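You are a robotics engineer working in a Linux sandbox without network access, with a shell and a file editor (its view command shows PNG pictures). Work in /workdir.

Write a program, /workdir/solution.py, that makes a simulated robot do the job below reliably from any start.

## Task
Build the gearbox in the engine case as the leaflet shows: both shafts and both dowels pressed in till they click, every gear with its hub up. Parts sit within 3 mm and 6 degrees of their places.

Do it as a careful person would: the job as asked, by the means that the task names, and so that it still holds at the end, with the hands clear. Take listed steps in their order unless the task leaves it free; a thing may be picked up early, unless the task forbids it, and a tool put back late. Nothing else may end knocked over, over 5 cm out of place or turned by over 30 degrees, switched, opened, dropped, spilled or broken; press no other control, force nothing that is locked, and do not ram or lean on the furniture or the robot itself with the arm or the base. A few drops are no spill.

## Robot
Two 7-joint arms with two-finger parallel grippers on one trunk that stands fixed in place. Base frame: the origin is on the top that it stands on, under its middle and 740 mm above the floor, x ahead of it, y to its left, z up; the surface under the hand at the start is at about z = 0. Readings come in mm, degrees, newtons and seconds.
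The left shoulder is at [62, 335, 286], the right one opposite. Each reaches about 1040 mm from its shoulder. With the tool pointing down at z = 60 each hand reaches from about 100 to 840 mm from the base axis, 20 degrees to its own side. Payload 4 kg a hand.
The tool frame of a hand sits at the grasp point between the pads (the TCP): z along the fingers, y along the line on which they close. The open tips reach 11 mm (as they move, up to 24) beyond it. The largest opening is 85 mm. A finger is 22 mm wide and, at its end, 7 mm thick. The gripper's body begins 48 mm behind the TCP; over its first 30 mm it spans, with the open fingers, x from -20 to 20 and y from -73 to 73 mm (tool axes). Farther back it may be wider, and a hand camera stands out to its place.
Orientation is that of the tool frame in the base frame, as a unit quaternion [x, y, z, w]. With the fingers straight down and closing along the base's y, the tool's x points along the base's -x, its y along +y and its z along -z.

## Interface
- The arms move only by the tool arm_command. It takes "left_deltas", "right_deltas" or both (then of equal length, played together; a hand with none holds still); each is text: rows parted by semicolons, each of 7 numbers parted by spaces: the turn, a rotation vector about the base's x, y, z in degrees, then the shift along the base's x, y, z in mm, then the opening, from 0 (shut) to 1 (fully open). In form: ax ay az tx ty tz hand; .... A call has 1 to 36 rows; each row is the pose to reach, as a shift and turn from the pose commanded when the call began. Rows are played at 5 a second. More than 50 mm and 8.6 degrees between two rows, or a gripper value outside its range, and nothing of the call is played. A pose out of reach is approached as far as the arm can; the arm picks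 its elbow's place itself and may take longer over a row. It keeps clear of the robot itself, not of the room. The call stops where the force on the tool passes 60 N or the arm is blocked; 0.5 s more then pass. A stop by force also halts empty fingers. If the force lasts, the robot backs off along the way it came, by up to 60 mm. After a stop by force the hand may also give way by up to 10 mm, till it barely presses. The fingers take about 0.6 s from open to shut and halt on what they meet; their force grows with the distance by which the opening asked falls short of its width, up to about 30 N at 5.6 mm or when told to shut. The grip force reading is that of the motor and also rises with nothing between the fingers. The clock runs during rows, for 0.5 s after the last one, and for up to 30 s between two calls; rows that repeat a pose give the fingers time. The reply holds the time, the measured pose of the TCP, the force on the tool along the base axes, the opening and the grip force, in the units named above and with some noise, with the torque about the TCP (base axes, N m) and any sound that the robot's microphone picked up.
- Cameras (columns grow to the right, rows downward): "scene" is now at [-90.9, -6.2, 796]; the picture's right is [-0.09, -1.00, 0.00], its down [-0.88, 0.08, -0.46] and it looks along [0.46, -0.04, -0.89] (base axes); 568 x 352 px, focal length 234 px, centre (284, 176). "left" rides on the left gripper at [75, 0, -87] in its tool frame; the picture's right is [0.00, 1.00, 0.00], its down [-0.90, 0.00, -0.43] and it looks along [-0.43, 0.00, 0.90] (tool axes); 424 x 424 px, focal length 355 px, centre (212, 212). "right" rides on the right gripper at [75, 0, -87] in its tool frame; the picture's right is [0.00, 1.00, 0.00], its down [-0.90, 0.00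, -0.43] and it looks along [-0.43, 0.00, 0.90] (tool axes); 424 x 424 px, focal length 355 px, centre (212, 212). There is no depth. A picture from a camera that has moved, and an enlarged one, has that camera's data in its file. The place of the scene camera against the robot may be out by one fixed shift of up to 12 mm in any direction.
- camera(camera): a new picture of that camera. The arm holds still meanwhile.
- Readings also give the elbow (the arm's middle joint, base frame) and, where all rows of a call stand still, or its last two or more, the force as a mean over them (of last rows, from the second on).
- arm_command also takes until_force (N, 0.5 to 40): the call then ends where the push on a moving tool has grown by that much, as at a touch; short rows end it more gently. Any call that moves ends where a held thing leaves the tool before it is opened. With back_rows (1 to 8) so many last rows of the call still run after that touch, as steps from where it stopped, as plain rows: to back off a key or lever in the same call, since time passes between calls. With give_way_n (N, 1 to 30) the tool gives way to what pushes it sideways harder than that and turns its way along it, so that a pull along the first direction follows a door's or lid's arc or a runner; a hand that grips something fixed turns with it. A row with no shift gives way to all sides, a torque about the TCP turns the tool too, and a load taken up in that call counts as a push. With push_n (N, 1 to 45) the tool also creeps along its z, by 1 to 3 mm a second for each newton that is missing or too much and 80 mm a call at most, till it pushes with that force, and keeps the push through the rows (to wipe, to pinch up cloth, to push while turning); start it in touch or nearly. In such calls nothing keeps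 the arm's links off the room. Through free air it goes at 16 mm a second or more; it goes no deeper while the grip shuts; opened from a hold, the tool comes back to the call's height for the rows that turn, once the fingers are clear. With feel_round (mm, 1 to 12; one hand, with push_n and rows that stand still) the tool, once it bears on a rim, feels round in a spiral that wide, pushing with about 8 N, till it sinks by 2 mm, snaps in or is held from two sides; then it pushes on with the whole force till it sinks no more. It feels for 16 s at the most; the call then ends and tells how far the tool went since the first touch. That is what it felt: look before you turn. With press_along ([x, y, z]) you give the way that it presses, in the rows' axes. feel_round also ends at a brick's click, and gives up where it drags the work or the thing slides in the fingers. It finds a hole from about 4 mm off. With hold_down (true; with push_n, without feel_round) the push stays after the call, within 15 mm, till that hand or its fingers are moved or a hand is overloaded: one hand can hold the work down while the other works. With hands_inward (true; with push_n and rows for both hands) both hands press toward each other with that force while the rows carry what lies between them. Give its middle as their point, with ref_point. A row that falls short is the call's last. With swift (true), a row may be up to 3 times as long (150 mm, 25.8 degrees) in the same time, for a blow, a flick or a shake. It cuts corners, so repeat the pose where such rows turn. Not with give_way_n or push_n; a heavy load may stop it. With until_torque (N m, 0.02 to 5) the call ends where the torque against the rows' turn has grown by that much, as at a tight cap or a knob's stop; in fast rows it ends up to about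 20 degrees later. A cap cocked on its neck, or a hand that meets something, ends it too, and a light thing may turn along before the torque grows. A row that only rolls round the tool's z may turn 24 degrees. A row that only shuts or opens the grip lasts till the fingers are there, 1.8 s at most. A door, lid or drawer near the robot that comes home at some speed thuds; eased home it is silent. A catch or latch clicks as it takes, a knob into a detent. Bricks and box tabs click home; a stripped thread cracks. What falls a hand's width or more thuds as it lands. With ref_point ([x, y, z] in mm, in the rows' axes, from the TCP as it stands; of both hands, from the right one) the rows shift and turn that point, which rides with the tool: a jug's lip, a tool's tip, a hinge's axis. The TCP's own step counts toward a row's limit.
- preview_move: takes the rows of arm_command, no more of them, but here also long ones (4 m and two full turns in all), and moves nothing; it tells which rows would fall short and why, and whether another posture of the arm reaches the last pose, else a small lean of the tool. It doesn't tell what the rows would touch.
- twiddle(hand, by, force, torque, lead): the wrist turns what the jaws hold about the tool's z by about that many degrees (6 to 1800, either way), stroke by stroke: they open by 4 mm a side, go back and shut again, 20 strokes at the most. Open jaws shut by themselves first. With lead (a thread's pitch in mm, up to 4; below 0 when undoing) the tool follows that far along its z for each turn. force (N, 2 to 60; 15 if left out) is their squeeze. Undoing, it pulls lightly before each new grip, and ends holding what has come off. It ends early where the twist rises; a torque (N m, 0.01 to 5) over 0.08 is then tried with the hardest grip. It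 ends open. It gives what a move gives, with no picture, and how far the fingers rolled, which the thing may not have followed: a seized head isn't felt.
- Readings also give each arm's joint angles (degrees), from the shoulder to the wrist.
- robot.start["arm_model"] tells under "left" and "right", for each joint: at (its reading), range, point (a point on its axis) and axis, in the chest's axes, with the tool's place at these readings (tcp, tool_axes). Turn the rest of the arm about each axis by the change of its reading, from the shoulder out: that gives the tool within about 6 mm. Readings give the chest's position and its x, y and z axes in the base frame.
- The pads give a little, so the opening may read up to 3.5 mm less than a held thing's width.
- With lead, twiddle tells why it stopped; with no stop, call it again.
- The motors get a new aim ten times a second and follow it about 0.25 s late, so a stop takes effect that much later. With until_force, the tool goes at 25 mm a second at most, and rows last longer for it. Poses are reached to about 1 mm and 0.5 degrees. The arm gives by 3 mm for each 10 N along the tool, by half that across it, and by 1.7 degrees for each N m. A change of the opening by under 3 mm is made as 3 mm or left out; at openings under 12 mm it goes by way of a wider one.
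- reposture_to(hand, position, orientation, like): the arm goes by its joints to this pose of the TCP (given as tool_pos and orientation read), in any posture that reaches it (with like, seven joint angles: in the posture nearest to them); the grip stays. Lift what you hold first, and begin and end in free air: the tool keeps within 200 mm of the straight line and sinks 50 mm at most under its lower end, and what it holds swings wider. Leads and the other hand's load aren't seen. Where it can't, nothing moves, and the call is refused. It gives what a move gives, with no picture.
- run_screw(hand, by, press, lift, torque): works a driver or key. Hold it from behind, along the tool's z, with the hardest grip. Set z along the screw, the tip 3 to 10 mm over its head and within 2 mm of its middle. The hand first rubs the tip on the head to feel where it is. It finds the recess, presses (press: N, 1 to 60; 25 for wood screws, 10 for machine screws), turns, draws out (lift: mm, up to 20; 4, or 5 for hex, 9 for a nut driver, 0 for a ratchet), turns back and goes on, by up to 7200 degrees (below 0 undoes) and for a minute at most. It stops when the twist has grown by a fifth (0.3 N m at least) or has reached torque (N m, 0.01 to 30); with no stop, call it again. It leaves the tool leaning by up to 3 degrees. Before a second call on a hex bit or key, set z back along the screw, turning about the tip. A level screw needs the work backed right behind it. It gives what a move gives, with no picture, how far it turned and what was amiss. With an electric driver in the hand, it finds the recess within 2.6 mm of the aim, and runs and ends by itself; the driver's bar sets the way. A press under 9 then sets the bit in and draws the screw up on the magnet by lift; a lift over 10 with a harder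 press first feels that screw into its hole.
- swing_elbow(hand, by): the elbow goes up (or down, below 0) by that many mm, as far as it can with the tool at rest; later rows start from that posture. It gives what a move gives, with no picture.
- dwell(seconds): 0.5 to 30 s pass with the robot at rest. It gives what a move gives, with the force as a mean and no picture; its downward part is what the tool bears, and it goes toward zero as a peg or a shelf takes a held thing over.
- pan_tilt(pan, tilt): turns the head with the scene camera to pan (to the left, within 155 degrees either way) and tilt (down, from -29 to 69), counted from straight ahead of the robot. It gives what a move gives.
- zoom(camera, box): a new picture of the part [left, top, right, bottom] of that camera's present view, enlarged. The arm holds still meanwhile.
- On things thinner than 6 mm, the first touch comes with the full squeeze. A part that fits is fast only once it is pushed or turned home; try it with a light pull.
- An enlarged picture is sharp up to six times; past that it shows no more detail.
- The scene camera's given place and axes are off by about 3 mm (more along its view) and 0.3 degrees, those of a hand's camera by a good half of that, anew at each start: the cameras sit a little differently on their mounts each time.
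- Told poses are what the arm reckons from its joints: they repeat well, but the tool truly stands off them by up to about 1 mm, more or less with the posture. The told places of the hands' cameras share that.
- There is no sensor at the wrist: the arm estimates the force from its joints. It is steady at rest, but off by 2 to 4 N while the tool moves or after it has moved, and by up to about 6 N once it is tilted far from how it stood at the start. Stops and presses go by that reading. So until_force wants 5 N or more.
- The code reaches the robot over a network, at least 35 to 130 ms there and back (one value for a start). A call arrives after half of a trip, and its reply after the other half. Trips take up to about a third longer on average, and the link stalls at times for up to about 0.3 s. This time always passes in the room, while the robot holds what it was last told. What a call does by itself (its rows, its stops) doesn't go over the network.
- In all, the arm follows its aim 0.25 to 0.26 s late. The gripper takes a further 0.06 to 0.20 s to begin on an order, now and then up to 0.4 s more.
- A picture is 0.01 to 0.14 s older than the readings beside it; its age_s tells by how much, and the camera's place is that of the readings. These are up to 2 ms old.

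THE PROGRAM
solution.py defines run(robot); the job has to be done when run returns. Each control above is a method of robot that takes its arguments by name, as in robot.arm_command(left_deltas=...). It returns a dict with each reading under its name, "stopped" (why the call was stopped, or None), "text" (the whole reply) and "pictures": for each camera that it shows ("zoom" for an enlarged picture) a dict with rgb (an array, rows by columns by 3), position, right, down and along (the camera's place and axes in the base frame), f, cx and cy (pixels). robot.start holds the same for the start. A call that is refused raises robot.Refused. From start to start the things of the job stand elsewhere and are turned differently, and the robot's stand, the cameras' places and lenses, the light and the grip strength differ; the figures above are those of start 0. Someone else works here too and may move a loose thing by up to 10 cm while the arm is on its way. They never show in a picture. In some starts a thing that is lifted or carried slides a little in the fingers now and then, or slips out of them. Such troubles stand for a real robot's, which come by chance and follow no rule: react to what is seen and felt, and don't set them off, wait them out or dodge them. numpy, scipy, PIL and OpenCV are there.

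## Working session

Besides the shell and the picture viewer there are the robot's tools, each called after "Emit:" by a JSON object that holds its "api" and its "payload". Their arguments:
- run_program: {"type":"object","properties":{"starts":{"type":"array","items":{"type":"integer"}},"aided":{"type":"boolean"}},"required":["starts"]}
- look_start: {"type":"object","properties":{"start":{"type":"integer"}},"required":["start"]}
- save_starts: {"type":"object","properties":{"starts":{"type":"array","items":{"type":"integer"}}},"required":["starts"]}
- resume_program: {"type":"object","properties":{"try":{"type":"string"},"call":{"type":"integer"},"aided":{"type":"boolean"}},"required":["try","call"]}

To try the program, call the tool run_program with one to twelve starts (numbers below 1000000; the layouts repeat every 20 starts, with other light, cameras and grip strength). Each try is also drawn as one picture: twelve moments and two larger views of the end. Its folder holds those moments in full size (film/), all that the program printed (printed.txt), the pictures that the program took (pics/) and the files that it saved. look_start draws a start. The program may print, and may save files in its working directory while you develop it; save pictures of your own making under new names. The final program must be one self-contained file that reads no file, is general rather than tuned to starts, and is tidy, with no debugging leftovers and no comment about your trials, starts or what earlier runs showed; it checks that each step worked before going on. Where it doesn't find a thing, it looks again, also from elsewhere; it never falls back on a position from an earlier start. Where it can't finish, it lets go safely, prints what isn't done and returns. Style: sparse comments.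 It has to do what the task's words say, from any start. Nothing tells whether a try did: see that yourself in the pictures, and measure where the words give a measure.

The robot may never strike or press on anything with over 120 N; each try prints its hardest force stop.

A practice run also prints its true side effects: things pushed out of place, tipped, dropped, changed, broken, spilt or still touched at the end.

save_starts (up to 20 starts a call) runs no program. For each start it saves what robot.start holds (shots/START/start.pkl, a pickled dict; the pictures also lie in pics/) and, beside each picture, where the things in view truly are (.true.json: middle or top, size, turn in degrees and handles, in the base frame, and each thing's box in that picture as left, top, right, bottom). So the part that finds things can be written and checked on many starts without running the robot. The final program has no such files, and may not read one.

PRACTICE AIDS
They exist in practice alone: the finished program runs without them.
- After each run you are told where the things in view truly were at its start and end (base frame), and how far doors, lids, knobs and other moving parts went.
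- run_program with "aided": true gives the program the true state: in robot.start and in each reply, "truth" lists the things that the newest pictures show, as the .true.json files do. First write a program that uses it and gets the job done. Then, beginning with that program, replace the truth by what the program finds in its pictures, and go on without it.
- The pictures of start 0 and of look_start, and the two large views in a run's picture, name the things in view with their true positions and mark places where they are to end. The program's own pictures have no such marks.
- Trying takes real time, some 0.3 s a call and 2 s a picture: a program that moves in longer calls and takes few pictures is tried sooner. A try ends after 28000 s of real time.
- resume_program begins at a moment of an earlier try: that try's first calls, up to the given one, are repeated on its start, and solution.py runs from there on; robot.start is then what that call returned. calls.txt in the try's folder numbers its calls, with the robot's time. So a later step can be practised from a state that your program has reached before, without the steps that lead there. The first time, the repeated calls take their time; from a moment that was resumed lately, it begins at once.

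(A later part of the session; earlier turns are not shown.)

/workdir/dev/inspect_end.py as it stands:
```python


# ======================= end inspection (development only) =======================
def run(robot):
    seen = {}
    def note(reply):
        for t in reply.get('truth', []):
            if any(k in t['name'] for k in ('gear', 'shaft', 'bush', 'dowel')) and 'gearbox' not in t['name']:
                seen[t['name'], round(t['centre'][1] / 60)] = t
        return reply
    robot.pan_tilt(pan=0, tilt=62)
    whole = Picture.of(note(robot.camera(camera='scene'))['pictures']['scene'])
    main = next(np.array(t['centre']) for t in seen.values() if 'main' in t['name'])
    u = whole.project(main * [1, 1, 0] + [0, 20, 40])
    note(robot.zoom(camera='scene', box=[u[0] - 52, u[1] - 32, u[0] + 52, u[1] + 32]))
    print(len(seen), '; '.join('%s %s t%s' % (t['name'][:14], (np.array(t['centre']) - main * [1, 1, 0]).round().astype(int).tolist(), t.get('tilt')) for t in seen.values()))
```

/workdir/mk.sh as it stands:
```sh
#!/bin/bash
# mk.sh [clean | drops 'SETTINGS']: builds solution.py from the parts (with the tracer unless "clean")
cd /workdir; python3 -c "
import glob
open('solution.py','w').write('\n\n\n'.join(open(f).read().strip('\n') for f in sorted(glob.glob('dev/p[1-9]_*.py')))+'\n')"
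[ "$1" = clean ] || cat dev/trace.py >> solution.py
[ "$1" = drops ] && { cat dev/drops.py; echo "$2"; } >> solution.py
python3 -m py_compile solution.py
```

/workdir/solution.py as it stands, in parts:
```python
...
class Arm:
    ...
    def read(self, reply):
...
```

Emit:
{"api": "resume_program", "payload": {"try": "041_start222", "call": 388, "aided": true}}

```text
start 222: the program ran to its end; ended at 680 s after 3 calls; force stops 0; side effects: none; picture: runs/044_start222/film.png
truly, at the start (base frame, mm): largest silver gear middle [237.0, 308.0, 20.0], turned 127.0 degrees; small black gear middle [475.0, 150.0, 20.0], turned 147.0 degrees; large silver gear middle [296.0, 426.0, 15.0], turned -55.0 degrees; middle black gear middle [196.0, -278.0, 8.0], turned -45.0 degrees; small silver gear middle [457.0, 35.0, 20.0], turned 3.0 degrees; large black gear middle [180.0, -62.0, 8.0], turned -147.0 degrees; smallest silver gear middle [197.0, 181.0, 8.0], turned 133.0 degrees; bronze bush middle [476.0, -248.0, 18.0], turned -88.0 degrees; black main shaft middle [440.0, -130.0, 71.0], turned -90.0 degrees; silver countershaft middle [440.0, -190.0, 71.0], turned -90.0 degrees; hollow dowel middle [411.0, 203.0, 17.0], turned 169.0 degrees; left engine case middle [321.0, 60.0, 27.0], turned -90.0 degrees; gearbox parts board middle [350.0, 60.0, 15.0], turned -90.0 degrees; gearbox leaflet middle [616.0, 7.0, 133.0], turned -91.0 degrees
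truly, at the end (base frame, mm): largest silver gear middle [325.0, -3.0, 44.0], turned 56.0 degrees; small black gear middle [325.0, 38.0, 60.0], turned 131.0 degrees; large silver gear middle [325.0, -3.0, 60.0], turned -83.0 degrees; middle black gear middle [325.0, 38.0, 76.0], turned 15.0 degrees; small silver gear middle [325.0, -3.0, 76.0], turned -26.0 degrees; large black gear middle [325.0, 38.0, 92.0], turned 140.0 degrees; smallest silver gear middle [325.0, -3.0, 92.0], turned 54.0 degrees; bronze bush middle [325.0, -3.0, 105.0], turned -43.0 degrees; black main shaft middle [325.0, 38.0, 75.0], turned -60.0 degrees; silver countershaft middle [325.0, -3.0, 75.0], turned -76.0 degrees; hollow dowel middle [368.0, -36.0, 41.0], turned 40.0 degrees; hollow dowel middle [291.0, 147.0, 41.0], turned -2.0 degrees; orange shop t-shirt middle [407.0, 633.0, 44.0], its own corners (two of the hem, then the upper outer ends) [[399.0, 727.0, 3.0], [426.0, 623.0, 2.0], [279.0, 714.0, 12.0], [467.0, 702.0, 1.0]], the middle of its top edge [375.0, 523.0, 5.0], 12% lying open
12 largest silver [0, -41, 44] t0; small black ge [0, 0, 60] t0; large silver g [0, -41, 60] t0; small silver g [0, -41, 76] t0; large black ge [0, 0, 92] t0; smallest silve [0, -41, 92] t0; bronze bush [0, -41, 105] t0; black main sha [0, 0, 75] t0; silver counter [0, -41, 75] t0; hollow dowel [-34, 109, 41] t0; middle black g [0, 0, 76] t0; hollow dowel [43, -74, 41] t0
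```

Emit:
{"api": "resume_program", "payload": {"try": "041_start221", "call": 377, "aided": true}}

```text
start 221: the program ran to its end; ended at 656 s after 3 calls; force stops 0; side effects: none; picture: runs/045_start221/film.png
truly, at the start (base frame, mm): largest silver gear middle [223.0, 175.0, 20.0], turned -73.0 degrees; small black gear middle [384.0, -223.0, 20.0], turned -66.0 degrees; large silver gear middle [427.0, 305.0, 20.0], turned 36.0 degrees; middle black gear middle [185.0, -326.0, 8.0], turned -21.0 degrees; small silver gear middle [475.0, 84.0, 20.0], turned -78.0 degrees; large black gear middle [180.0, -84.0, 8.0], turned 13.0 degrees; smallest silver gear middle [269.0, 288.0, 20.0], turned -101.0 degrees; bronze bush middle [245.0, -422.0, 6.0], turned -161.0 degrees; black main shaft middle [440.0, -230.0, 71.0], turned -90.0 degrees; silver countershaft middle [440.0, -290.0, 71.0], turned -90.0 degrees; hollow dowel middle [461.0, -137.0, 17.0], turned 101.0 degrees; hollow dowel middle [424.0, -31.0, 18.0], turned -73.0 degrees; left engine case middle [321.0, -40.0, 27.0], turned -90.0 degrees; gearbox parts board middle [350.0, -40.0, 15.0], turned -90.0 degrees; gearbox leaflet middle [618.0, -31.0, 133.0], turned -90.0 degrees
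truly, at the end (base frame, mm): largest silver gear middle [326.0, -103.0, 44.0], turned -173.0 degrees; small black gear middle [325.0, -62.0, 60.0], turned -33.0 degrees; large silver gear middle [326.0, -103.0, 60.0], turned -70.0 degrees; middle black gear middle [326.0, -62.0, 76.0], turned 54.0 degrees; small silver gear middle [326.0, -103.0, 76.0], turned -108.0 degrees; large black gear middle [325.0, -62.0, 92.0], turned 90.0 degrees; smallest silver gear middle [326.0, -103.0, 92.0], turned -111.0 degrees; bronze bush middle [326.0, -103.0, 105.0], turned -176.0 degrees; black main shaft middle [325.0, -62.0, 75.0], turned -77.0 degrees; silver countershaft middle [325.0, -103.0, 75.0], turned -60.0 degrees; hollow dowel middle [368.0, -136.0, 41.0], turned 87.0 degrees; hollow dowel middle [291.0, 47.0, 41.0], turned -167.0 degrees; orange shop t-shirt middle [407.0, 533.0, 44.0], its own corners (two of the hem, then the upper outer ends) [[399.0, 627.0, 3.0], [426.0, 523.0, 2.0], [279.0, 614.0, 12.0], [467.0, 602.0, 1.0]], the middle of its top edge [376.0, 423.0, 5.0], 12% lying open
12 largest silver [1, -41, 44] t0; small black ge [0, 0, 60] t0; large silver g [1, -41, 60] t0; small silver g [1, -41, 76] t0; large black ge [0, 0, 92] t0; smallest silve [1, -41, 92] t0; black main sha [0, 0, 75] t0; silver counter [0, -41, 75] t0; hollow dowel [43, -74, 41] t180; hollow dowel [-34, 109, 41] t0; middle black g [1, 0, 76] t0; bronze bush [1, -41, 105] t0
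```

```bash
cd /workdir; cp /tmp/final_v1.py solution.py; python3 - <<'E'
s=open('/workdir/dev/inspect_end.py').read()
s+='''    for wait in (1, 1, 5, 20):
        r = robot.dwell(seconds=wait)
        T = robot.zoom(camera='scene', box=[u[0] - 52, u[1] - 32, u[0] + 52, u[1] + 32])['truth']
        print(wait, [(t['centre'], t['yaw']) for t in T if 'dowel' in t['name']], [l for l in r['text'].splitlines() if 'heard' in l])
'''
open('/workdir/solution.py','a').write(s)
E
```

```text
(no output)
```

Emit:
{"api": "resume_program", "payload": {"try": "041_start223", "call": 359, "aided": true}}

```text
start 223: the program ran to its end; ended at 640 s after 11 calls; force stops 0; side effects: none; picture: runs/046_start223/film.png
truly, at the start (base frame, mm): largest silver gear middle [127.0, 121.0, 8.0], turned 13.0 degrees; small black gear middle [248.0, -228.0, 20.0], turned -175.0 degrees; large silver gear middle [405.0, 318.0, 17.0], turned 160.0 degrees; middle black gear middle [205.0, -357.0, 20.0], turned -38.0 degrees; small silver gear middle [313.0, 138.0, 20.0], turned -112.0 degrees; large black gear middle [150.0, -121.0, 14.0], turned -84.0 degrees; smallest silver gear middle [149.0, 266.0, 8.0], turned 57.0 degrees; bronze bush middle [271.0, -373.0, 18.0], turned 36.0 degrees; black main shaft middle [390.0, -230.0, 71.0], turned -90.0 degrees; silver countershaft middle [390.0, -290.0, 71.0], turned -90.0 degrees; hollow dowel middle [364.0, 109.0, 17.0], turned -90.0 degrees; gearbox leaflet middle [565.0, -91.0, 133.0], turned -90.0 degrees; gearbox parts board middle [300.0, -40.0, 15.0], turned -90.0 degrees; left engine case middle [271.0, -40.0, 27.0], turned -90.0 degrees
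truly, at the end (base frame, mm): largest silver gear middle [275.0, -103.0, 44.0], turned -23.0 degrees; small black gear middle [275.0, -62.0, 60.0], turned 170.0 degrees; large silver gear middle [275.0, -103.0, 60.0], turned 106.0 degrees; middle black gear middle [275.0, -62.0, 76.0], turned 21.0 degrees; small silver gear middle [276.0, -103.0, 76.0], turned -112.0 degrees; large black gear middle [275.0, -62.0, 92.0], turned -57.0 degrees; smallest silver gear middle [275.0, -103.0, 92.0], turned -19.0 degrees; bronze bush middle [275.0, -103.0, 105.0], turned 52.0 degrees; black main shaft middle [275.0, -62.0, 75.0], turned -60.0 degrees; silver countershaft middle [275.0, -103.0, 75.0], turned -31.0 degrees; hollow dowel middle [318.0, -136.0, 41.0], turned 174.0 degrees; hollow dowel middle [241.0, 46.0, 41.0], turned 141.0 degrees; orange shop t-shirt middle [358.0, 533.0, 44.0], its own corners (two of the hem, then the upper outer ends) [[350.0, 627.0, 3.0], [376.0, 523.0, 2.0], [229.0, 614.0, 12.0], [417.0, 602.0, 1.0]], the middle of its top edge [326.0, 423.0, 5.0], 12% lying open
12 largest silver [0, -41, 44] t0; large silver g [0, -41, 60] t0; small silver g [1, -41, 76] t0; large black ge [0, 0, 92] t0; smallest silve [0, -41, 92] t0; bronze bush [0, -41, 105] t0; black main sha [0, 0, 75] t0; silver counter [0, -41, 75] t0; small black ge [0, 0, 60] t0; middle black g [0, 0, 76] t0; hollow dowel [43, -74, 41] t0; hollow dowel [-34, 108, 41] t0
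1 [([318.0, -136.0, 41.0], 174.0), ([241.0, 46.0, 41.0], 141.0)] []
1 [([318.0, -136.0, 41.0], 174.0), ([241.0, 46.0, 41.0], 141.0)] []
5 [([318.0, -136.0, 41.0], 174.0), ([241.0, 46.0, 41.0], 141.0)] []
20 [([318.0, -136.0, 41.0], 174.0), ([241.0, 46.0, 41.0], 141.0)] []
```

```bash
cd /workdir; cat /tmp/final_v1.py dev/inspect_end.py > solution.py
```

```text
(no output)
```

Emit:
{"api": "resume_program", "payload": {"try": "041_start220", "call": 360, "aided": true}}

```text
start 220: the program ran to its end; ended at 607 s after 3 calls; force stops 0; side effects: none; picture: runs/047_start220/film.png
truly, at the start (base frame, mm): largest silver gear middle [201.0, 300.0, 15.0], turned 144.0 degrees; small black gear middle [457.0, -138.0, 20.0], turned -168.0 degrees; large silver gear middle [341.0, 234.0, 20.0], turned -17.0 degrees; middle black gear middle [275.0, -330.0, 20.0], turned -90.0 degrees; small silver gear middle [441.0, 57.0, 20.0], turned 95.0 degrees; large black gear middle [200.0, -289.0, 14.0], turned -86.0 degrees; smallest silver gear middle [233.0, 156.0, 20.0], turned 115.0 degrees; bronze bush middle [297.0, -425.0, 6.0], turned 160.0 degrees; black main shaft middle [440.0, -230.0, 71.0], turned -90.0 degrees; silver countershaft middle [440.0, -290.0, 71.0], turned -90.0 degrees; hollow dowel middle [500.0, 59.0, 5.0], turned 135.0 degrees; hollow dowel middle [420.0, -115.0, 17.0], turned -4.0 degrees; left engine case middle [321.0, -40.0, 27.0], turned -90.0 degrees; gearbox parts board middle [350.0, -40.0, 15.0], turned -90.0 degrees; gearbox leaflet middle [625.0, -40.0, 133.0], turned -90.0 degrees
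truly, at the end (base frame, mm): largest silver gear middle [325.0, -103.0, 44.0], turned 114.0 degrees; small black gear middle [325.0, -62.0, 60.0], turned -134.0 degrees; large silver gear middle [325.0, -103.0, 60.0], turned -5.0 degrees; middle black gear middle [325.0, -62.0, 76.0], turned 44.0 degrees; small silver gear middle [326.0, -103.0, 76.0], turned 51.0 degrees; large black gear middle [325.0, -62.0, 92.0], turned -41.0 degrees; smallest silver gear middle [325.0, -103.0, 92.0], turned 100.0 degrees; bronze bush middle [325.0, -103.0, 105.0], turned 155.0 degrees; black main shaft middle [325.0, -62.0, 75.0], turned -60.0 degrees; silver countershaft middle [325.0, -103.0, 75.0], turned -45.0 degrees; hollow dowel middle [368.0, -136.0, 41.0], turned -99.0 degrees; hollow dowel middle [291.0, 47.0, 41.0], turned 105.0 degrees; orange shop t-shirt middle [408.0, 533.0, 44.0], its own corners (two of the hem, then the upper outer ends) [[400.0, 627.0, 3.0], [426.0, 523.0, 2.0], [279.0, 614.0, 12.0], [467.0, 602.0, 1.0]], the middle of its top edge [376.0, 423.0, 5.0], 12% lying open
12 largest silver [0, -41, 44] t0; small black ge [0, 0, 60] t0; large silver g [0, -41, 60] t0; middle black g [0, 0, 76] t0; small silver g [1, -41, 76] t0; large black ge [0, 0, 92] t0; smallest silve [0, -41, 92] t0; bronze bush [0, -41, 105] t180; black main sha [0, 0, 75] t0; silver counter [0, -41, 75] t0; hollow dowel [43, -74, 41] t180; hollow dowel [-34, 109, 41] t0
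```

Emit:
{"api": "resume_program", "payload": {"try": "041_start219", "call": 371, "aided": true}}

```text
start 219: the program ran to its end; ended at 604 s after 3 calls; force stops 0; side effects: none; picture: runs/048_start219/film.png
truly, at the start (base frame, mm): largest silver gear middle [208.0, 175.0, 20.0], turned -15.0 degrees; small black gear middle [446.0, -137.0, 8.0], turned 51.0 degrees; large silver gear middle [253.0, 274.0, 20.0], turned 116.0 degrees; middle black gear middle [191.0, -313.0, 20.0], turned -18.0 degrees; small silver gear middle [354.0, 164.0, 20.0], turned 73.0 degrees; large black gear middle [134.0, -133.0, 8.0], turned 170.0 degrees; smallest silver gear middle [142.0, 252.0, 8.0], turned 105.0 degrees; bronze bush middle [418.0, -365.0, 18.0], turned 115.0 degrees; black main shaft middle [390.0, -230.0, 71.0], turned -90.0 degrees; silver countershaft middle [390.0, -290.0, 71.0], turned -90.0 degrees; hollow dowel middle [407.0, -164.0, 17.0], turned 49.0 degrees; hollow dowel middle [444.0, 122.0, 5.0], turned -107.0 degrees; gearbox leaflet middle [575.0, -40.0, 133.0], turned -90.0 degrees; gearbox parts board middle [300.0, -40.0, 15.0], turned -90.0 degrees; left engine case middle [271.0, -40.0, 27.0], turned -90.0 degrees
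truly, at the end (base frame, mm): largest silver gear middle [275.0, -103.0, 44.0], turned -56.0 degrees; small black gear middle [275.0, -62.0, 60.0], turned 112.0 degrees; large silver gear middle [275.0, -103.0, 60.0], turned 153.0 degrees; middle black gear middle [275.0, -62.0, 76.0], turned 42.0 degrees; small silver gear middle [275.0, -103.0, 76.0], turned 18.0 degrees; large black gear middle [275.0, -62.0, 92.0], turned -115.0 degrees; smallest silver gear middle [275.0, -103.0, 92.0], turned 29.0 degrees; bronze bush middle [275.0, -103.0, 105.0], turned 68.0 degrees; black main shaft middle [275.0, -62.0, 75.0], turned -61.0 degrees; silver countershaft middle [275.0, -103.0, 75.0], turned -34.0 degrees; hollow dowel middle [241.0, 47.0, 41.0], turned 102.0 degrees; hollow dowel middle [318.0, -136.0, 41.0], turned -85.0 degrees; orange shop t-shirt middle [358.0, 533.0, 44.0], its own corners (two of the hem, then the upper outer ends) [[350.0, 627.0, 3.0], [376.0, 523.0, 2.0], [229.0, 614.0, 12.0], [417.0, 602.0, 1.0]], the middle of its top edge [326.0, 423.0, 5.0], 12% lying open
12 largest silver [0, -41, 44] t0; small black ge [0, 0, 60] t0; large silver g [0, -41, 60] t0; middle black g [0, 0, 76] t0; small silver g [0, -41, 76] t0; large black ge [0, 0, 92] t0; smallest silve [0, -41, 92] t0; bronze bush [0, -41, 105] t0; black main sha [0, 0, 75] t0; silver counter [0, -41, 75] t0; hollow dowel [-34, 109, 41] t0; hollow dowel [43, -74, 41] t0
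```

Emit:
{"api": "resume_program", "payload": {"try": "041_start218", "call": 346, "aided": true}}

```text
start 218: the program ran to its end; ended at 599 s after 3 calls; force stops 0; side effects: none; picture: runs/049_start218/film.png
truly, at the start (base frame, mm): largest silver gear middle [133.0, 94.0, 8.0], turned 89.0 degrees; small black gear middle [336.0, -205.0, 20.0], turned -117.0 degrees; large silver gear middle [294.0, 284.0, 20.0], turned 123.0 degrees; middle black gear middle [213.0, -361.0, 20.0], turned -105.0 degrees; small silver gear middle [389.0, 42.0, 20.0], turned -95.0 degrees; large black gear middle [146.0, -215.0, 8.0], turned -166.0 degrees; smallest silver gear middle [226.0, 195.0, 20.0], turned -138.0 degrees; bronze bush middle [354.0, -417.0, 6.0], turned 80.0 degrees; black main shaft middle [390.0, -230.0, 71.0], turned -90.0 degrees; silver countershaft middle [390.0, -290.0, 71.0], turned -90.0 degrees; hollow dowel middle [438.0, 58.0, 5.0], turned -164.0 degrees; hollow dowel middle [454.0, 161.0, 5.0], turned 63.0 degrees; gearbox leaflet middle [575.0, -40.0, 133.0], turned -90.0 degrees; gearbox parts board middle [300.0, -40.0, 15.0], turned -90.0 degrees; left engine case middle [271.0, -40.0, 27.0], turned -90.0 degrees
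truly, at the end (base frame, mm): largest silver gear middle [275.0, -103.0, 44.0], turned 56.0 degrees; small black gear middle [275.0, -62.0, 60.0], turned -120.0 degrees; large silver gear middle [275.0, -103.0, 60.0], turned 154.0 degrees; middle black gear middle [275.0, -62.0, 76.0], turned -5.0 degrees; small silver gear middle [275.0, -103.0, 76.0], turned -125.0 degrees; large black gear middle [275.0, -62.0, 92.0], turned -76.0 degrees; smallest silver gear middle [275.0, -103.0, 92.0], turned -123.0 degrees; bronze bush middle [275.0, -103.0, 105.0], turned 81.0 degrees; black main shaft middle [275.0, -62.0, 75.0], turned -60.0 degrees; silver countershaft middle [275.0, -103.0, 75.0], turned -30.0 degrees; hollow dowel middle [318.0, -136.0, 41.0], turned -172.0 degrees; hollow dowel middle [241.0, 47.0, 41.0], turned 44.0 degrees; orange shop t-shirt middle [357.0, 533.0, 44.0], its own corners (two of the hem, then the upper outer ends) [[349.0, 627.0, 3.0], [376.0, 523.0, 2.0], [229.0, 614.0, 12.0], [417.0, 602.0, 1.0]], the middle of its top edge [326.0, 423.0, 5.0], 12% lying open
12 largest silver [0, -41, 44] t0; small black ge [0, 0, 60] t0; large silver g [0, -41, 60] t0; middle black g [0, 0, 76] t0; small silver g [0, -41, 76] t0; large black ge [0, 0, 92] t0; smallest silve [0, -41, 92] t0; bronze bush [0, -41, 105] t0; black main sha [0, 0, 75] t0; silver counter [0, -41, 75] t0; hollow dowel [43, -74, 41] t180; hollow dowel [-34, 109, 41] t180
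```

Emit:
{"api": "resume_program", "payload": {"try": "041_start217", "call": 332, "aided": true}}

```text
start 217: the program ran to its end; ended at 585 s after 3 calls; force stops 0; side effects: none; picture: runs/050_start217/film.png
truly, at the start (base frame, mm): largest silver gear middle [196.0, 332.0, 15.0], turned -67.0 degrees; small black gear middle [387.0, -125.0, 20.0], turned -11.0 degrees; large silver gear middle [449.0, 409.0, 20.0], turned 75.0 degrees; middle black gear middle [245.0, -266.0, 20.0], turned -80.0 degrees; small silver gear middle [447.0, 172.0, 20.0], turned -84.0 degrees; large black gear middle [202.0, -105.0, 14.0], turned 71.0 degrees; smallest silver gear middle [242.0, 217.0, 20.0], turned 98.0 degrees; bronze bush middle [360.0, -254.0, 18.0], turned 88.0 degrees; black main shaft middle [440.0, -130.0, 71.0], turned -90.0 degrees; silver countershaft middle [440.0, -190.0, 71.0], turned -90.0 degrees; hollow dowel middle [392.0, -166.0, 17.0], turned -10.0 degrees; hollow dowel middle [468.0, -52.0, 17.0], turned 104.0 degrees; gearbox leaflet middle [609.0, 140.0, 133.0], turned -92.0 degrees; left engine case middle [321.0, 60.0, 27.0], turned -90.0 degrees; gearbox parts board middle [350.0, 60.0, 15.0], turned -90.0 degrees; orange shop t-shirt middle [408.0, 633.0, 44.0], its own corners (two of the hem, then the upper outer ends) [[400.0, 727.0, 3.0], [426.0, 623.0, 2.0], [279.0, 714.0, 12.0], [467.0, 702.0, 1.0]], the middle of its top edge [376.0, 523.0, 5.0], 12% lying open
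truly, at the end (base frame, mm): largest silver gear middle [325.0, -3.0, 44.0], turned -80.0 degrees; small black gear middle [325.0, 38.0, 60.0], turned -23.0 degrees; large silver gear middle [325.0, -3.0, 60.0], turned -43.0 degrees; middle black gear middle [325.0, 38.0, 76.0], turned -90.0 degrees; small silver gear middle [325.0, -3.0, 76.0], turned -129.0 degrees; large black gear middle [325.0, 38.0, 92.0], turned -35.0 degrees; smallest silver gear middle [325.0, -3.0, 92.0], turned 83.0 degrees; bronze bush middle [325.0, -3.0, 105.0], turned 118.0 degrees; black main shaft middle [325.0, 38.0, 75.0], turned -45.0 degrees; silver countershaft middle [325.0, -3.0, 75.0], turned -90.0 degrees; hollow dowel middle [291.0, 147.0, 41.0], turned -179.0 degrees; hollow dowel middle [368.0, -36.0, 41.0], turned -13.0 degrees; orange shop t-shirt middle [408.0, 633.0, 44.0], its own corners (two of the hem, then the upper outer ends) [[400.0, 727.0, 3.0], [426.0, 623.0, 2.0], [279.0, 714.0, 12.0], [467.0, 702.0, 1.0]], the middle of its top edge [376.0, 523.0, 5.0], 12% lying open
12 largest silver [0, -41, 44] t0; small black ge [0, 0, 60] t0; large silver g [0, -41, 60] t0; small silver g [0, -41, 76] t0; large black ge [0, 0, 92] t0; smallest silve [0, -41, 92] t0; bronze bush [0, -41, 105] t0; black main sha [0, 0, 75] t0; silver counter [0, -41, 75] t0; hollow dowel [-34, 109, 41] t0; hollow dowel [43, -74, 41] t180; middle black g [0, 0, 76] t0
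```

Emit:
{"api": "resume_program", "payload": {"try": "041_start216", "call": 356, "aided": true}}

```text
start 216: the program ran to its end; ended at 626 s after 3 calls; force stops 0; side effects: none; picture: runs/051_start216/film.png
truly, at the start (base frame, mm): largest silver gear middle [213.0, 366.0, 18.0], turned -88.0 degrees; small black gear middle [454.0, -16.0, 20.0], turned 43.0 degrees; large silver gear middle [422.0, 423.0, 16.0], turned 99.0 degrees; middle black gear middle [244.0, -270.0, 20.0], turned 43.0 degrees; small silver gear middle [444.0, 275.0, 20.0], turned 70.0 degrees; large black gear middle [190.0, 36.0, 8.0], turned -127.0 degrees; smallest silver gear middle [188.0, 186.0, 8.0], turned -170.0 degrees; bronze bush middle [401.0, -267.0, 18.0], turned -117.0 degrees; black main shaft middle [440.0, -130.0, 71.0], turned -90.0 degrees; silver countershaft middle [440.0, -190.0, 71.0], turned -90.0 degrees; hollow dowel middle [431.0, 169.0, 17.0], turned 168.0 degrees; hollow dowel middle [477.0, -167.0, 17.0], turned -112.0 degrees; gearbox leaflet middle [615.0, 54.0, 133.0], turned -90.0 degrees; left engine case middle [321.0, 60.0, 27.0], turned -90.0 degrees; gearbox parts board middle [350.0, 60.0, 15.0], turned -90.0 degrees; orange shop t-shirt middle [408.0, 633.0, 44.0], its own corners (two of the hem, then the upper outer ends) [[400.0, 727.0, 3.0], [426.0, 623.0, 2.0], [279.0, 714.0, 12.0], [467.0, 702.0, 1.0]], the middle of its top edge [376.0, 523.0, 5.0], 12% lying open
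truly, at the end (base frame, mm): largest silver gear middle [325.0, -3.0, 44.0], turned -94.0 degrees; small black gear middle [325.0, 38.0, 60.0], turned 59.0 degrees; large silver gear middle [325.0, -3.0, 60.0], turned 60.0 degrees; middle black gear middle [325.0, 38.0, 76.0], turned 72.0 degrees; small silver gear middle [325.0, -3.0, 76.0], turned -5.0 degrees; large black gear middle [325.0, 38.0, 92.0], turned 143.0 degrees; smallest silver gear middle [326.0, -3.0, 92.0], turned 112.0 degrees; bronze bush middle [325.0, -3.0, 105.0], turned -87.0 degrees; black main shaft middle [325.0, 38.0, 75.0], turned -41.0 degrees; silver countershaft middle [325.0, -3.0, 75.0], turned -77.0 degrees; hollow dowel middle [291.0, 147.0, 41.0], turned 170.0 degrees; hollow dowel middle [368.0, -36.0, 41.0], turned -36.0 degrees; orange shop t-shirt middle [408.0, 633.0, 44.0], its own corners (two of the hem, then the upper outer ends) [[400.0, 727.0, 3.0], [426.0, 623.0, 2.0], [279.0, 714.0, 12.0], [467.0, 702.0, 1.0]], the middle of its top edge [376.0, 523.0, 5.0], 12% lying open
12 largest silver [0, -41, 44] t0; small black ge [0, 0, 60] t0; large silver g [0, -41, 60] t0; middle black g [0, 0, 76] t0; small silver g [0, -41, 76] t0; large black ge [0, 0, 92] t0; smallest silve [1, -41, 92] t0; bronze bush [0, -41, 105] t0; black main sha [0, 0, 75] t0; silver counter [0, -41, 75] t0; hollow dowel [-34, 109, 41] t180; hollow dowel [43, -74, 41] t180
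```

Emit:
{"api": "resume_program", "payload": {"try": "041_start215", "call": 364, "aided": true}}

```text
start 215: the program ran to its end; ended at 629 s after 3 calls; force stops 0; side effects: none; picture: runs/052_start215/film.png
truly, at the start (base frame, mm): largest silver gear middle [246.0, 279.0, 20.0], turned -178.0 degrees; small black gear middle [472.0, -74.0, 20.0], turned -35.0 degrees; large silver gear middle [371.0, 417.0, 18.0], turned 98.0 degrees; middle black gear middle [256.0, -263.0, 20.0], turned -176.0 degrees; small silver gear middle [487.0, 148.0, 17.0], turned 16.0 degrees; large black gear middle [205.0, -13.0, 15.0], turned 164.0 degrees; smallest silver gear middle [204.0, 186.0, 14.0], turned 57.0 degrees; bronze bush middle [394.0, -201.0, 18.0], turned -164.0 degrees; black main shaft middle [440.0, -130.0, 71.0], turned -90.0 degrees; silver countershaft middle [440.0, -190.0, 71.0], turned -90.0 degrees; hollow dowel middle [489.0, 16.0, 5.0], turned -162.0 degrees; hollow dowel middle [341.0, 201.0, 18.0], turned -1.0 degrees; gearbox leaflet middle [625.0, 60.0, 133.0], turned -90.0 degrees; left engine case middle [321.0, 60.0, 27.0], turned -90.0 degrees; gearbox parts board middle [350.0, 60.0, 15.0], turned -90.0 degrees
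truly, at the end (base frame, mm): largest silver gear middle [325.0, -3.0, 44.0], turned -164.0 degrees; small black gear middle [325.0, 38.0, 60.0], turned -23.0 degrees; large silver gear middle [325.0, -3.0, 60.0], turned 66.0 degrees; middle black gear middle [325.0, 38.0, 76.0], turned -146.0 degrees; small silver gear middle [325.0, -3.0, 76.0], turned 149.0 degrees; large black gear middle [325.0, 38.0, 92.0], turned 61.0 degrees; smallest silver gear middle [325.0, -3.0, 92.0], turned -37.0 degrees; bronze bush middle [325.0, -3.0, 105.0], turned -103.0 degrees; black main shaft middle [325.0, 38.0, 75.0], turned -44.0 degrees; silver countershaft middle [325.0, -3.0, 75.0], turned -90.0 degrees; hollow dowel middle [368.0, -37.0, 41.0], turned 22.0 degrees; hollow dowel middle [291.0, 146.0, 41.0], turned 125.0 degrees; orange shop t-shirt middle [408.0, 633.0, 44.0], its own corners (two of the hem, then the upper outer ends) [[400.0, 727.0, 3.0], [426.0, 623.0, 2.0], [279.0, 714.0, 12.0], [467.0, 702.0, 1.0]], the middle of its top edge [376.0, 523.0, 5.0], 12% lying open
12 largest silver [0, -41, 44] t0; small black ge [0, 0, 60] t0; large silver g [0, -41, 60] t0; small silver g [0, -41, 76] t0; large black ge [0, 0, 92] t0; smallest silve [0, -41, 92] t0; bronze bush [0, -41, 105] t0; black main sha [0, 0, 75] t0; silver counter [0, -41, 75] t0; hollow dowel [43, -75, 41] t180; hollow dowel [-34, 108, 41] t180; middle black g [0, 0, 76] t0
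```

Emit:
{"api": "resume_program", "payload": {"try": "041_start214", "call": 366, "aided": true}}

```text
start 214: the program ran to its end; ended at 642 s after 3 calls; force stops 0; side effects: none; picture: runs/053_start214/film.png
truly, at the start (base frame, mm): largest silver gear middle [198.0, 143.0, 15.0], turned -63.0 degrees; small black gear middle [479.0, -144.0, 20.0], turned -23.0 degrees; large silver gear middle [308.0, 282.0, 20.0], turned 83.0 degrees; middle black gear middle [176.0, -304.0, 8.0], turned -49.0 degrees; small silver gear middle [456.0, 118.0, 20.0], turned 33.0 degrees; large black gear middle [238.0, -202.0, 20.0], turned -124.0 degrees; smallest silver gear middle [203.0, 254.0, 14.0], turned 128.0 degrees; bronze bush middle [301.0, -431.0, 6.0], turned 45.0 degrees; black main shaft middle [440.0, -230.0, 71.0], turned -90.0 degrees; silver countershaft middle [440.0, -290.0, 71.0], turned -90.0 degrees; hollow dowel middle [498.0, -191.0, 5.0], turned 151.0 degrees; hollow dowel middle [439.0, 49.0, 17.0], turned 139.0 degrees; left engine case middle [321.0, -40.0, 27.0], turned -90.0 degrees; gearbox parts board middle [350.0, -40.0, 15.0], turned -90.0 degrees; gearbox leaflet middle [630.0, -18.0, 133.0], turned -91.0 degrees
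truly, at the end (base frame, mm): largest silver gear middle [325.0, -103.0, 44.0], turned -105.0 degrees; small black gear middle [325.0, -62.0, 60.0], turned -8.0 degrees; large silver gear middle [325.0, -103.0, 60.0], turned 111.0 degrees; middle black gear middle [325.0, -62.0, 76.0], turned -99.0 degrees; small silver gear middle [325.0, -103.0, 76.0], turned -12.0 degrees; large black gear middle [325.0, -62.0, 92.0], turned -94.0 degrees; smallest silver gear middle [325.0, -103.0, 92.0], turned 55.0 degrees; bronze bush middle [325.0, -103.0, 105.0], turned 29.0 degrees; black main shaft middle [325.0, -62.0, 75.0], turned -61.0 degrees; silver countershaft middle [325.0, -103.0, 75.0], turned -31.0 degrees; hollow dowel middle [368.0, -136.0, 42.0], turned -62.0 degrees; hollow dowel middle [291.0, 47.0, 41.0], turned -171.0 degrees; orange shop t-shirt middle [407.0, 533.0, 44.0], its own corners (two of the hem, then the upper outer ends) [[399.0, 627.0, 3.0], [426.0, 523.0, 2.0], [279.0, 614.0, 12.0], [467.0, 602.0, 1.0]], the middle of its top edge [376.0, 423.0, 5.0], 12% lying open
12 largest silver [0, -41, 44] t0; small black ge [0, 0, 60] t0; large silver g [0, -41, 60] t0; small silver g [0, -41, 76] t0; large black ge [0, 0, 92] t0; smallest silve [0, -41, 92] t0; bronze bush [0, -41, 105] t0; black main sha [0, 0, 75] t0; silver counter [0, -41, 75] t0; hollow dowel [43, -74, 42] t180; hollow dowel [-34, 109, 41] t0; middle black g [0, 0, 76] t0
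```

Emit:
{"api": "resume_program", "payload": {"try": "041_start213", "call": 329, "aided": true}}

```text
start 213: the program ran to its end; ended at 583 s after 3 calls; force stops 0; side effects: none; picture: runs/054_start213/film.png
truly, at the start (base frame, mm): largest silver gear middle [230.0, 222.0, 20.0], turned 82.0 degrees; small black gear middle [473.0, -137.0, 20.0], turned -142.0 degrees; large silver gear middle [432.0, 219.0, 20.0], turned 101.0 degrees; middle black gear middle [211.0, -322.0, 16.0], turned -54.0 degrees; small silver gear middle [434.0, 62.0, 21.0], turned 167.0 degrees; large black gear middle [174.0, -119.0, 8.0], turned 80.0 degrees; smallest silver gear middle [237.0, 294.0, 20.0], turned 159.0 degrees; bronze bush middle [297.0, -424.0, 6.0], turned 25.0 degrees; black main shaft middle [440.0, -230.0, 71.0], turned -90.0 degrees; silver countershaft middle [440.0, -290.0, 71.0], turned -90.0 degrees; hollow dowel middle [404.0, 117.0, 17.0], turned 135.0 degrees; hollow dowel middle [468.0, 119.0, 17.0], turned 177.0 degrees; left engine case middle [321.0, -40.0, 27.0], turned -90.0 degrees; gearbox parts board middle [350.0, -40.0, 15.0], turned -90.0 degrees; gearbox leaflet middle [628.0, -20.0, 133.0], turned -89.0 degrees
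truly, at the end (base frame, mm): largest silver gear middle [325.0, -103.0, 44.0], turned 39.0 degrees; small black gear middle [325.0, -62.0, 60.0], turned -95.0 degrees; large silver gear middle [325.0, -103.0, 60.0], turned 116.0 degrees; middle black gear middle [325.0, -61.0, 76.0], turned 10.0 degrees; small silver gear middle [325.0, -103.0, 76.0], turned 121.0 degrees; large black gear middle [326.0, -62.0, 92.0], turned 141.0 degrees; smallest silver gear middle [325.0, -103.0, 92.0], turned -171.0 degrees; bronze bush middle [325.0, -103.0, 105.0], turned 26.0 degrees; black main shaft middle [325.0, -62.0, 75.0], turned -76.0 degrees; silver countershaft middle [325.0, -103.0, 75.0], turned -59.0 degrees; hollow dowel middle [368.0, -136.0, 41.0], turned -16.0 degrees; hollow dowel middle [291.0, 47.0, 41.0], turned -11.0 degrees; orange shop t-shirt middle [407.0, 533.0, 44.0], its own corners (two of the hem, then the upper outer ends) [[399.0, 627.0, 3.0], [426.0, 523.0, 2.0], [279.0, 614.0, 12.0], [467.0, 602.0, 1.0]], the middle of its top edge [376.0, 423.0, 5.0], 12% lying open
12 largest silver [0, -41, 44] t0; small black ge [0, 0, 60] t0; large silver g [0, -41, 60] t0; small silver g [0, -41, 76] t0; large black ge [1, 0, 92] t0; smallest silve [0, -41, 92] t0; bronze bush [0, -41, 105] t0; black main sha [0, 0, 75] t0; silver counter [0, -41, 75] t0; hollow dowel [43, -74, 41] t180; hollow dowel [-34, 109, 41] t180; middle black g [0, 1, 76] t0
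```

```bash
cd /workdir; ./mk.sh clean; md5sum solution.py
```

```text
001dd29db59bd096f46786faf890b917  solution.py
```

```bash
cd /workdir && md5sum solution.py /tmp/final_v1.py && cat mk.sh && ls runs | tail -40
```

```text
001dd29db59bd096f46786faf890b917  solution.py
001dd29db59bd096f46786faf890b917  /tmp/final_v1.py
#!/bin/bash
# mk.sh [clean | drops 'SETTINGS']: builds solution.py from the parts (with the tracer unless "clean")
cd /workdir; python3 -c "
import glob
open('solution.py','w').write('\n\n\n'.join(open(f).read().strip('\n') for f in sorted(glob.glob('dev/p[1-9]_*.py')))+'\n')"
[ "$1" = clean ] || cat dev/trace.py >> solution.py
[ "$1" = drops ] && { cat dev/drops.py; echo "$2"; } >> solution.py
python3 -m py_compile solution.py
039_start146
039_start147
039_start148
039_start149
039_start150
039_start151
039_start152
040_start153
040_start154
040_start155
040_start156
040_start157
040_start158
040_start79
040_start81
041_start213
041_start214
041_start215
041_start216
041_start217
041_start218
041_start219
041_start220
041_start221
041_start222
041_start223
041_start224
042_start224
043_start223
044_start222
045_start221
046_start223
047_start220
048_start219
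049_start218
050_start217
051_start216
052_start215
053_start214
054_start213
```

```bash
cd /workdir && for d in runs/041_*; do echo "$d calls=$(wc -l < $d/calls.txt) pan=$(grep -c pan_tilt $d/calls.txt)"; done; cat dev/trace.py; cat slips.sh; cat lg.sh
```

```text
runs/041_start213 calls=329 pan=1
runs/041_start214 calls=366 pan=3
runs/041_start215 calls=364 pan=1
runs/041_start216 calls=356 pan=3
runs/041_start217 calls=332 pan=2
runs/041_start218 calls=346 pan=2
runs/041_start219 calls=371 pan=2
runs/041_start220 calls=360 pan=3
runs/041_start221 calls=377 pan=3
runs/041_start222 calls=388 pan=4
runs/041_start223 calls=359 pan=3
runs/041_start224 calls=411 pan=4


# ======================= development tracer =======================
import pickle, time, traceback, os
from PIL import Image
np.set_printoptions(suppress=True, precision=1, linewidth=220)
_LOG = open('log.txt', 'w'); _S = dict(n=0, depth=0, t=0, pic=0, truth=[], troubles=[])
def _log(*a): print('%3d %5.1f' % (_S['n'], _S['t']), ' ' * _S['depth'], *a, file=_LOG, flush=True)
class _Robot:
    def __init__(s, r): s.r = r; s.start = r.start; s.Refused = r.Refused
    def __getattr__(s, name):
        f = getattr(s.r, name)
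        def call(**k):
            try: r = f(**k)
            except Exception as e: _log('REFUSED', name, str(e)[:300]); raise
            _S['n'] += 1; _S['t'] = r.get('time_s', _S['t'])
            if r.get('truth') and r.get('pictures'): _S['truth'] = r['truth']
            side = k.get('hand') or ('left' if 'left_deltas' in k else 'right' if 'right_deltas' in k else None)
            extra = [l[:200] for l in r['text'].split('\n') if not l.startswith(('left', 'right', 'chest', 'head pan', 'time_s', 'stops so far', 'picture', 'truth', 'zoom'))]
            extra = [l.replace('the force on the tool changed by as much as was asked', 'FORCE').split('; the commanded')[0] for l in extra]
            if side:
                opts = {a: b for a, b in k.items() if a not in ('left_deltas', 'right_deltas', 'hand', 'position', 'orientation', 'like')}
                R = Rotation.from_quat(r[side + '_orientation']).as_matrix()
                _log('.', name[:3], side[0], opts or '', np.array(r[side + '_tool_pos']), 'az%.0f t%.1f' % (bearing(R[:, 1]) + 90, angle(R[:, 2], -Z)), 'F', np.array(r[side + '_ft_force']), 'w', r[side + '_width'], extra or '')
            return r
        return call
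def _overlay(pic, shape, pose, tag):
    im = (255 * (pic.rgb / 255) ** .7).astype(np.uint8); im[pic.mask < .5, 2] = 140
    _, px, _ = pic.trace(shape.contour(pose.local(pic.pose.p)), pose)
    for u in px:
        if np.abs(u).max() < 1e4: cv2.circle(im, tuple(u.round().astype(int).tolist()), 0 + (im.shape[1] > 600), (255, 0, 0), -1)
    Image.fromarray(im).save('o%03d_%s.jpg' % (_S['n'], tag), quality=88)
def _true(part, seat=False):
    name = 'hollow dowel' if part.shape is DOWEL else part.name
    ts = [t for t in _S['truth'] if t['name'] == name]
    pose = _JOB.bench.case @ part.seat if seat else _JOB.bench.pose_of(part)
    if not ts or not pose: return ''
    m = part.shape.middle(pose); t = min(ts, key=lambda t: np.linalg.norm(m - t['centre']))
    return 'TRUE %s t%s err %s' % (t['centre'], t.get('tilt'), m - t['centre'])
_PICS = []
def _wrapfit(name):
    f = globals()[name]
    def g(picture, shape, *a, **k):
        outer = not _S['pic']; _S['pic'] += 1
        try: fit = f(picture, shape, *a, **k)
        finally: _S['pic'] -= 1
        if outer and _S.get('in') not in ('survey', 'search', 'clues', None) and not (name == 'refine' and _S['in'] == 'check_hold'):
            m = shape.middle(fit.pose); d = m - (shape.middle(a[0]) if isinstance(a[0], Pose) else a[0])
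            _log('~', name, '%.2f' % fit.score, m, 'moved', d, 'tilt %.1f' % tilt_of(fit.pose))
            _overlay(picture, shape, fit.pose, _S['in'])
            _PICS.append(dict(n=_S['n'], where=_S['in'], fn=name, rgb=cv2.imencode('.png', picture.rgb.astype(np.uint8))[1], mask=np.packbits(picture.mask > .5), pose=tuple(picture.pose), f=picture.f, centre=picture.centre,
                              shape=[i for i, s in enumerate(SHAPES) if s is shape][0], start=tuple(a[0]), fit=(fit.score, tuple(fit.pose)), truth=_S['truth'], tool=tuple(_JOB.arm.pose), side=_JOB.arm.side))
        return fit
    globals()[name] = g
SHAPES = [CASE, MAIN_SHAFT, COUNTERSHAFT, *SILVER, *BLACK, BUSH, DOWEL, BOARD, LEAFLET, PADS]
for _n in ('find', 'polish', 'refine'): _wrapfit(_n)
def _dump():
    t = lambda p: p and tuple(p); b = _JOB.bench
    pickle.dump(dict(board=t(b.board), case=t(b.case), leaflet=t(b.leaflet), parts=[(t(p.pose), p.fitted) for p in b.parts], active=_JOB.arms.index(_JOB.arm), truth=_S['truth'],
        arms=[dict(pose=t(a.pose), aim=t(a.aim), joints=a.joints, width=a.width, opening=a.opening, hold=t(a.hold), load=a.load and b.parts.index(a.load)) for a in _JOB.arms]), open('state%03d.pkl' % _S['n'], 'wb'))
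def _wrap(name):
    f = getattr(Job, name)
    def g(self, *a, **k):
        part = a[0] if a and isinstance(a[0], Part) else None
        _log('>', name, part.name if part else ''); _S['depth'] += 1; old = _S.get('in'); _S['in'] = name
        try:
            r = f(self, *a, **k)
            part = part or (self.arm.load if name == 'check_hold' else None)
            if name == 'survey':
                for p in self.bench.loose(): _log('  ', p.name, p.pose and (p.shape.middle(p.pose), round(tilt_of(p.pose))))
                _log('   case', self.bench.case.p, 'scene', self.scene_error, 'lens', [a.lens.pose.p for a in self.arms])
            if name in ('examine', 'check_hold', 'seen_seated'): _log('=', r, _true(part, name == 'seen_seated'), part.pose and 't%.0f' % tilt_of(part.pose))
            if name == 'approach': _log('= grasp %.1f' % r.cost, r.arm.side, r.pose.p, 'w %.0f open %.0f' % (r.width, r.opening))
            if name == 'plan_release': _log('=', r[0], '%.1f' % r[1].cost, r[1].pose.p, 'open %.0f' % r[1].opening)
            return r
        except Trouble as e:
            if not getattr(e, 'seen', 0): e.seen = 1; _log('TROUBLE', e); _dump(); _S['troubles'].append('%d:%s' % (_S['n'], str(e).replace('the ', '')[:45]))
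            if 'cannot be found' in str(e) or len(_S['troubles']) > MAX_TROUBLES or len({t.split(':')[1] for t in _S['troubles'][-3:]} | {len(_S['troubles']) > 2}) == 2 and len(_S['troubles']) > 2 and 'slip' not in _S['troubles'][-1]: raise Abort('too many troubles')
            raise
        except Exception as e:
            if not getattr(e, 'seen', 0): e.seen = 1; _log('BUG', traceback.format_exc()); _dump(); _S['troubles'].append('%d:BUG %s' % (_S['n'], repr(e)[:60]))
            raise
        finally: _S['depth'] -= 1; _S['in'] = old
    setattr(Job, name, g)
MAX_TROUBLES = 7
class Abort(BaseException): pass
for _n, _f in list(vars(Job).items()):
    if callable(_f) and _n not in ('__init__', 'space', 'over', 'depth', 'use', 'build', 'mosaic', 'let_go', 'persist', 'clicked', 'clues', 'glance', 'entered'): _wrap(_n)
_mosaic = Job.mosaic
def _m(self):
    p = _mosaic(self); pickle.dump(dict(rgb=p.rgb.astype(np.uint8), pose=tuple(p.pose), f=p.f, centre=p.centre), open('mosaic%03d.pkl' % _S['n'], 'wb')); return p
Job.mosaic = _m
_init = Job.__init__
def _i(self, robot):
    global _JOB
    _JOB = self; _init(self, robot)
Job.__init__ = _i
_run = run
def run(robot):
    t0 = time.time()
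    try: _run(_Robot(robot))
    except (Exception, Abort): _log(traceback.format_exc()); print(traceback.format_exc().strip().split('\n')[-1][:100])
    pickle.dump(_PICS, open('fits.pkl', 'wb'))
    print('fitted %d, %d calls, sim %.0f s, real %.0f s' % (sum(p.fitted for p in _JOB.bench.parts), _S['n'], _S['t'], time.time() - t0), _S['troubles'])
#!/bin/bash
# slips.sh RUNGLOB : where parts slipped and landed
python3 - "$1" <<'P'
import glob,re,sys
for f in sorted(glob.glob('/workdir/runs/%s*/log.txt'%sys.argv[1])):
    L=open(f).read().split('\n')
    for i,l in enumerate(L):
        m=re.search(r'TROUBLE the (.*) slipped',l)
        if not m: continue
        prev=[x for x in L[:i] if ' . ' in x and ' F [' in x]
        g=lambda x: re.sub(r'\s+',' ',re.search(r'\. (\w+ \w).*?(\[.*?\] az\S+ t\S+)',x).expand(r'\1 \2'))
        land=next((re.sub(r'\s+',' ',x.split(m[1])[1]) for x in L[i+1:] if re.match(r'\s*\d+\s+\S+\s+'+m[1]+r' (\(|None)',x)),'')
        true=next((re.search(r'TRUE (.*?) err',x)[1] for x in L[i+1:] if 'TRUE' in x),'')
        print(f.split('/')[-2],l.split()[0],m[1],'|',g(prev[-1]),'thud' in prev[-1],'|',land.replace('array',''),true)
P
#!/bin/bash
# lg.sh RUNGLOB FROM TO : log lines for calls FROM..TO without the bookkeeping lines
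cat /workdir/runs/$1*/log.txt | awk -v a=$2 -v b=$3 '$1+0>=a && $1+0<=b' | grep -v -E "> (travel|plan_release|approach|find_case|check_hold|spot|take|put|park|hover_over|seated|seen_seated)|^ *(File|return|r = f|~|\^|raise|self\.|During|Trace)" | sed -E 's/ +/ /g; s/\(right hand\)|\(left hand\)//; s/until_force/uf/; s/stopped in row/row/' | cut -c1-${4:-200}
```

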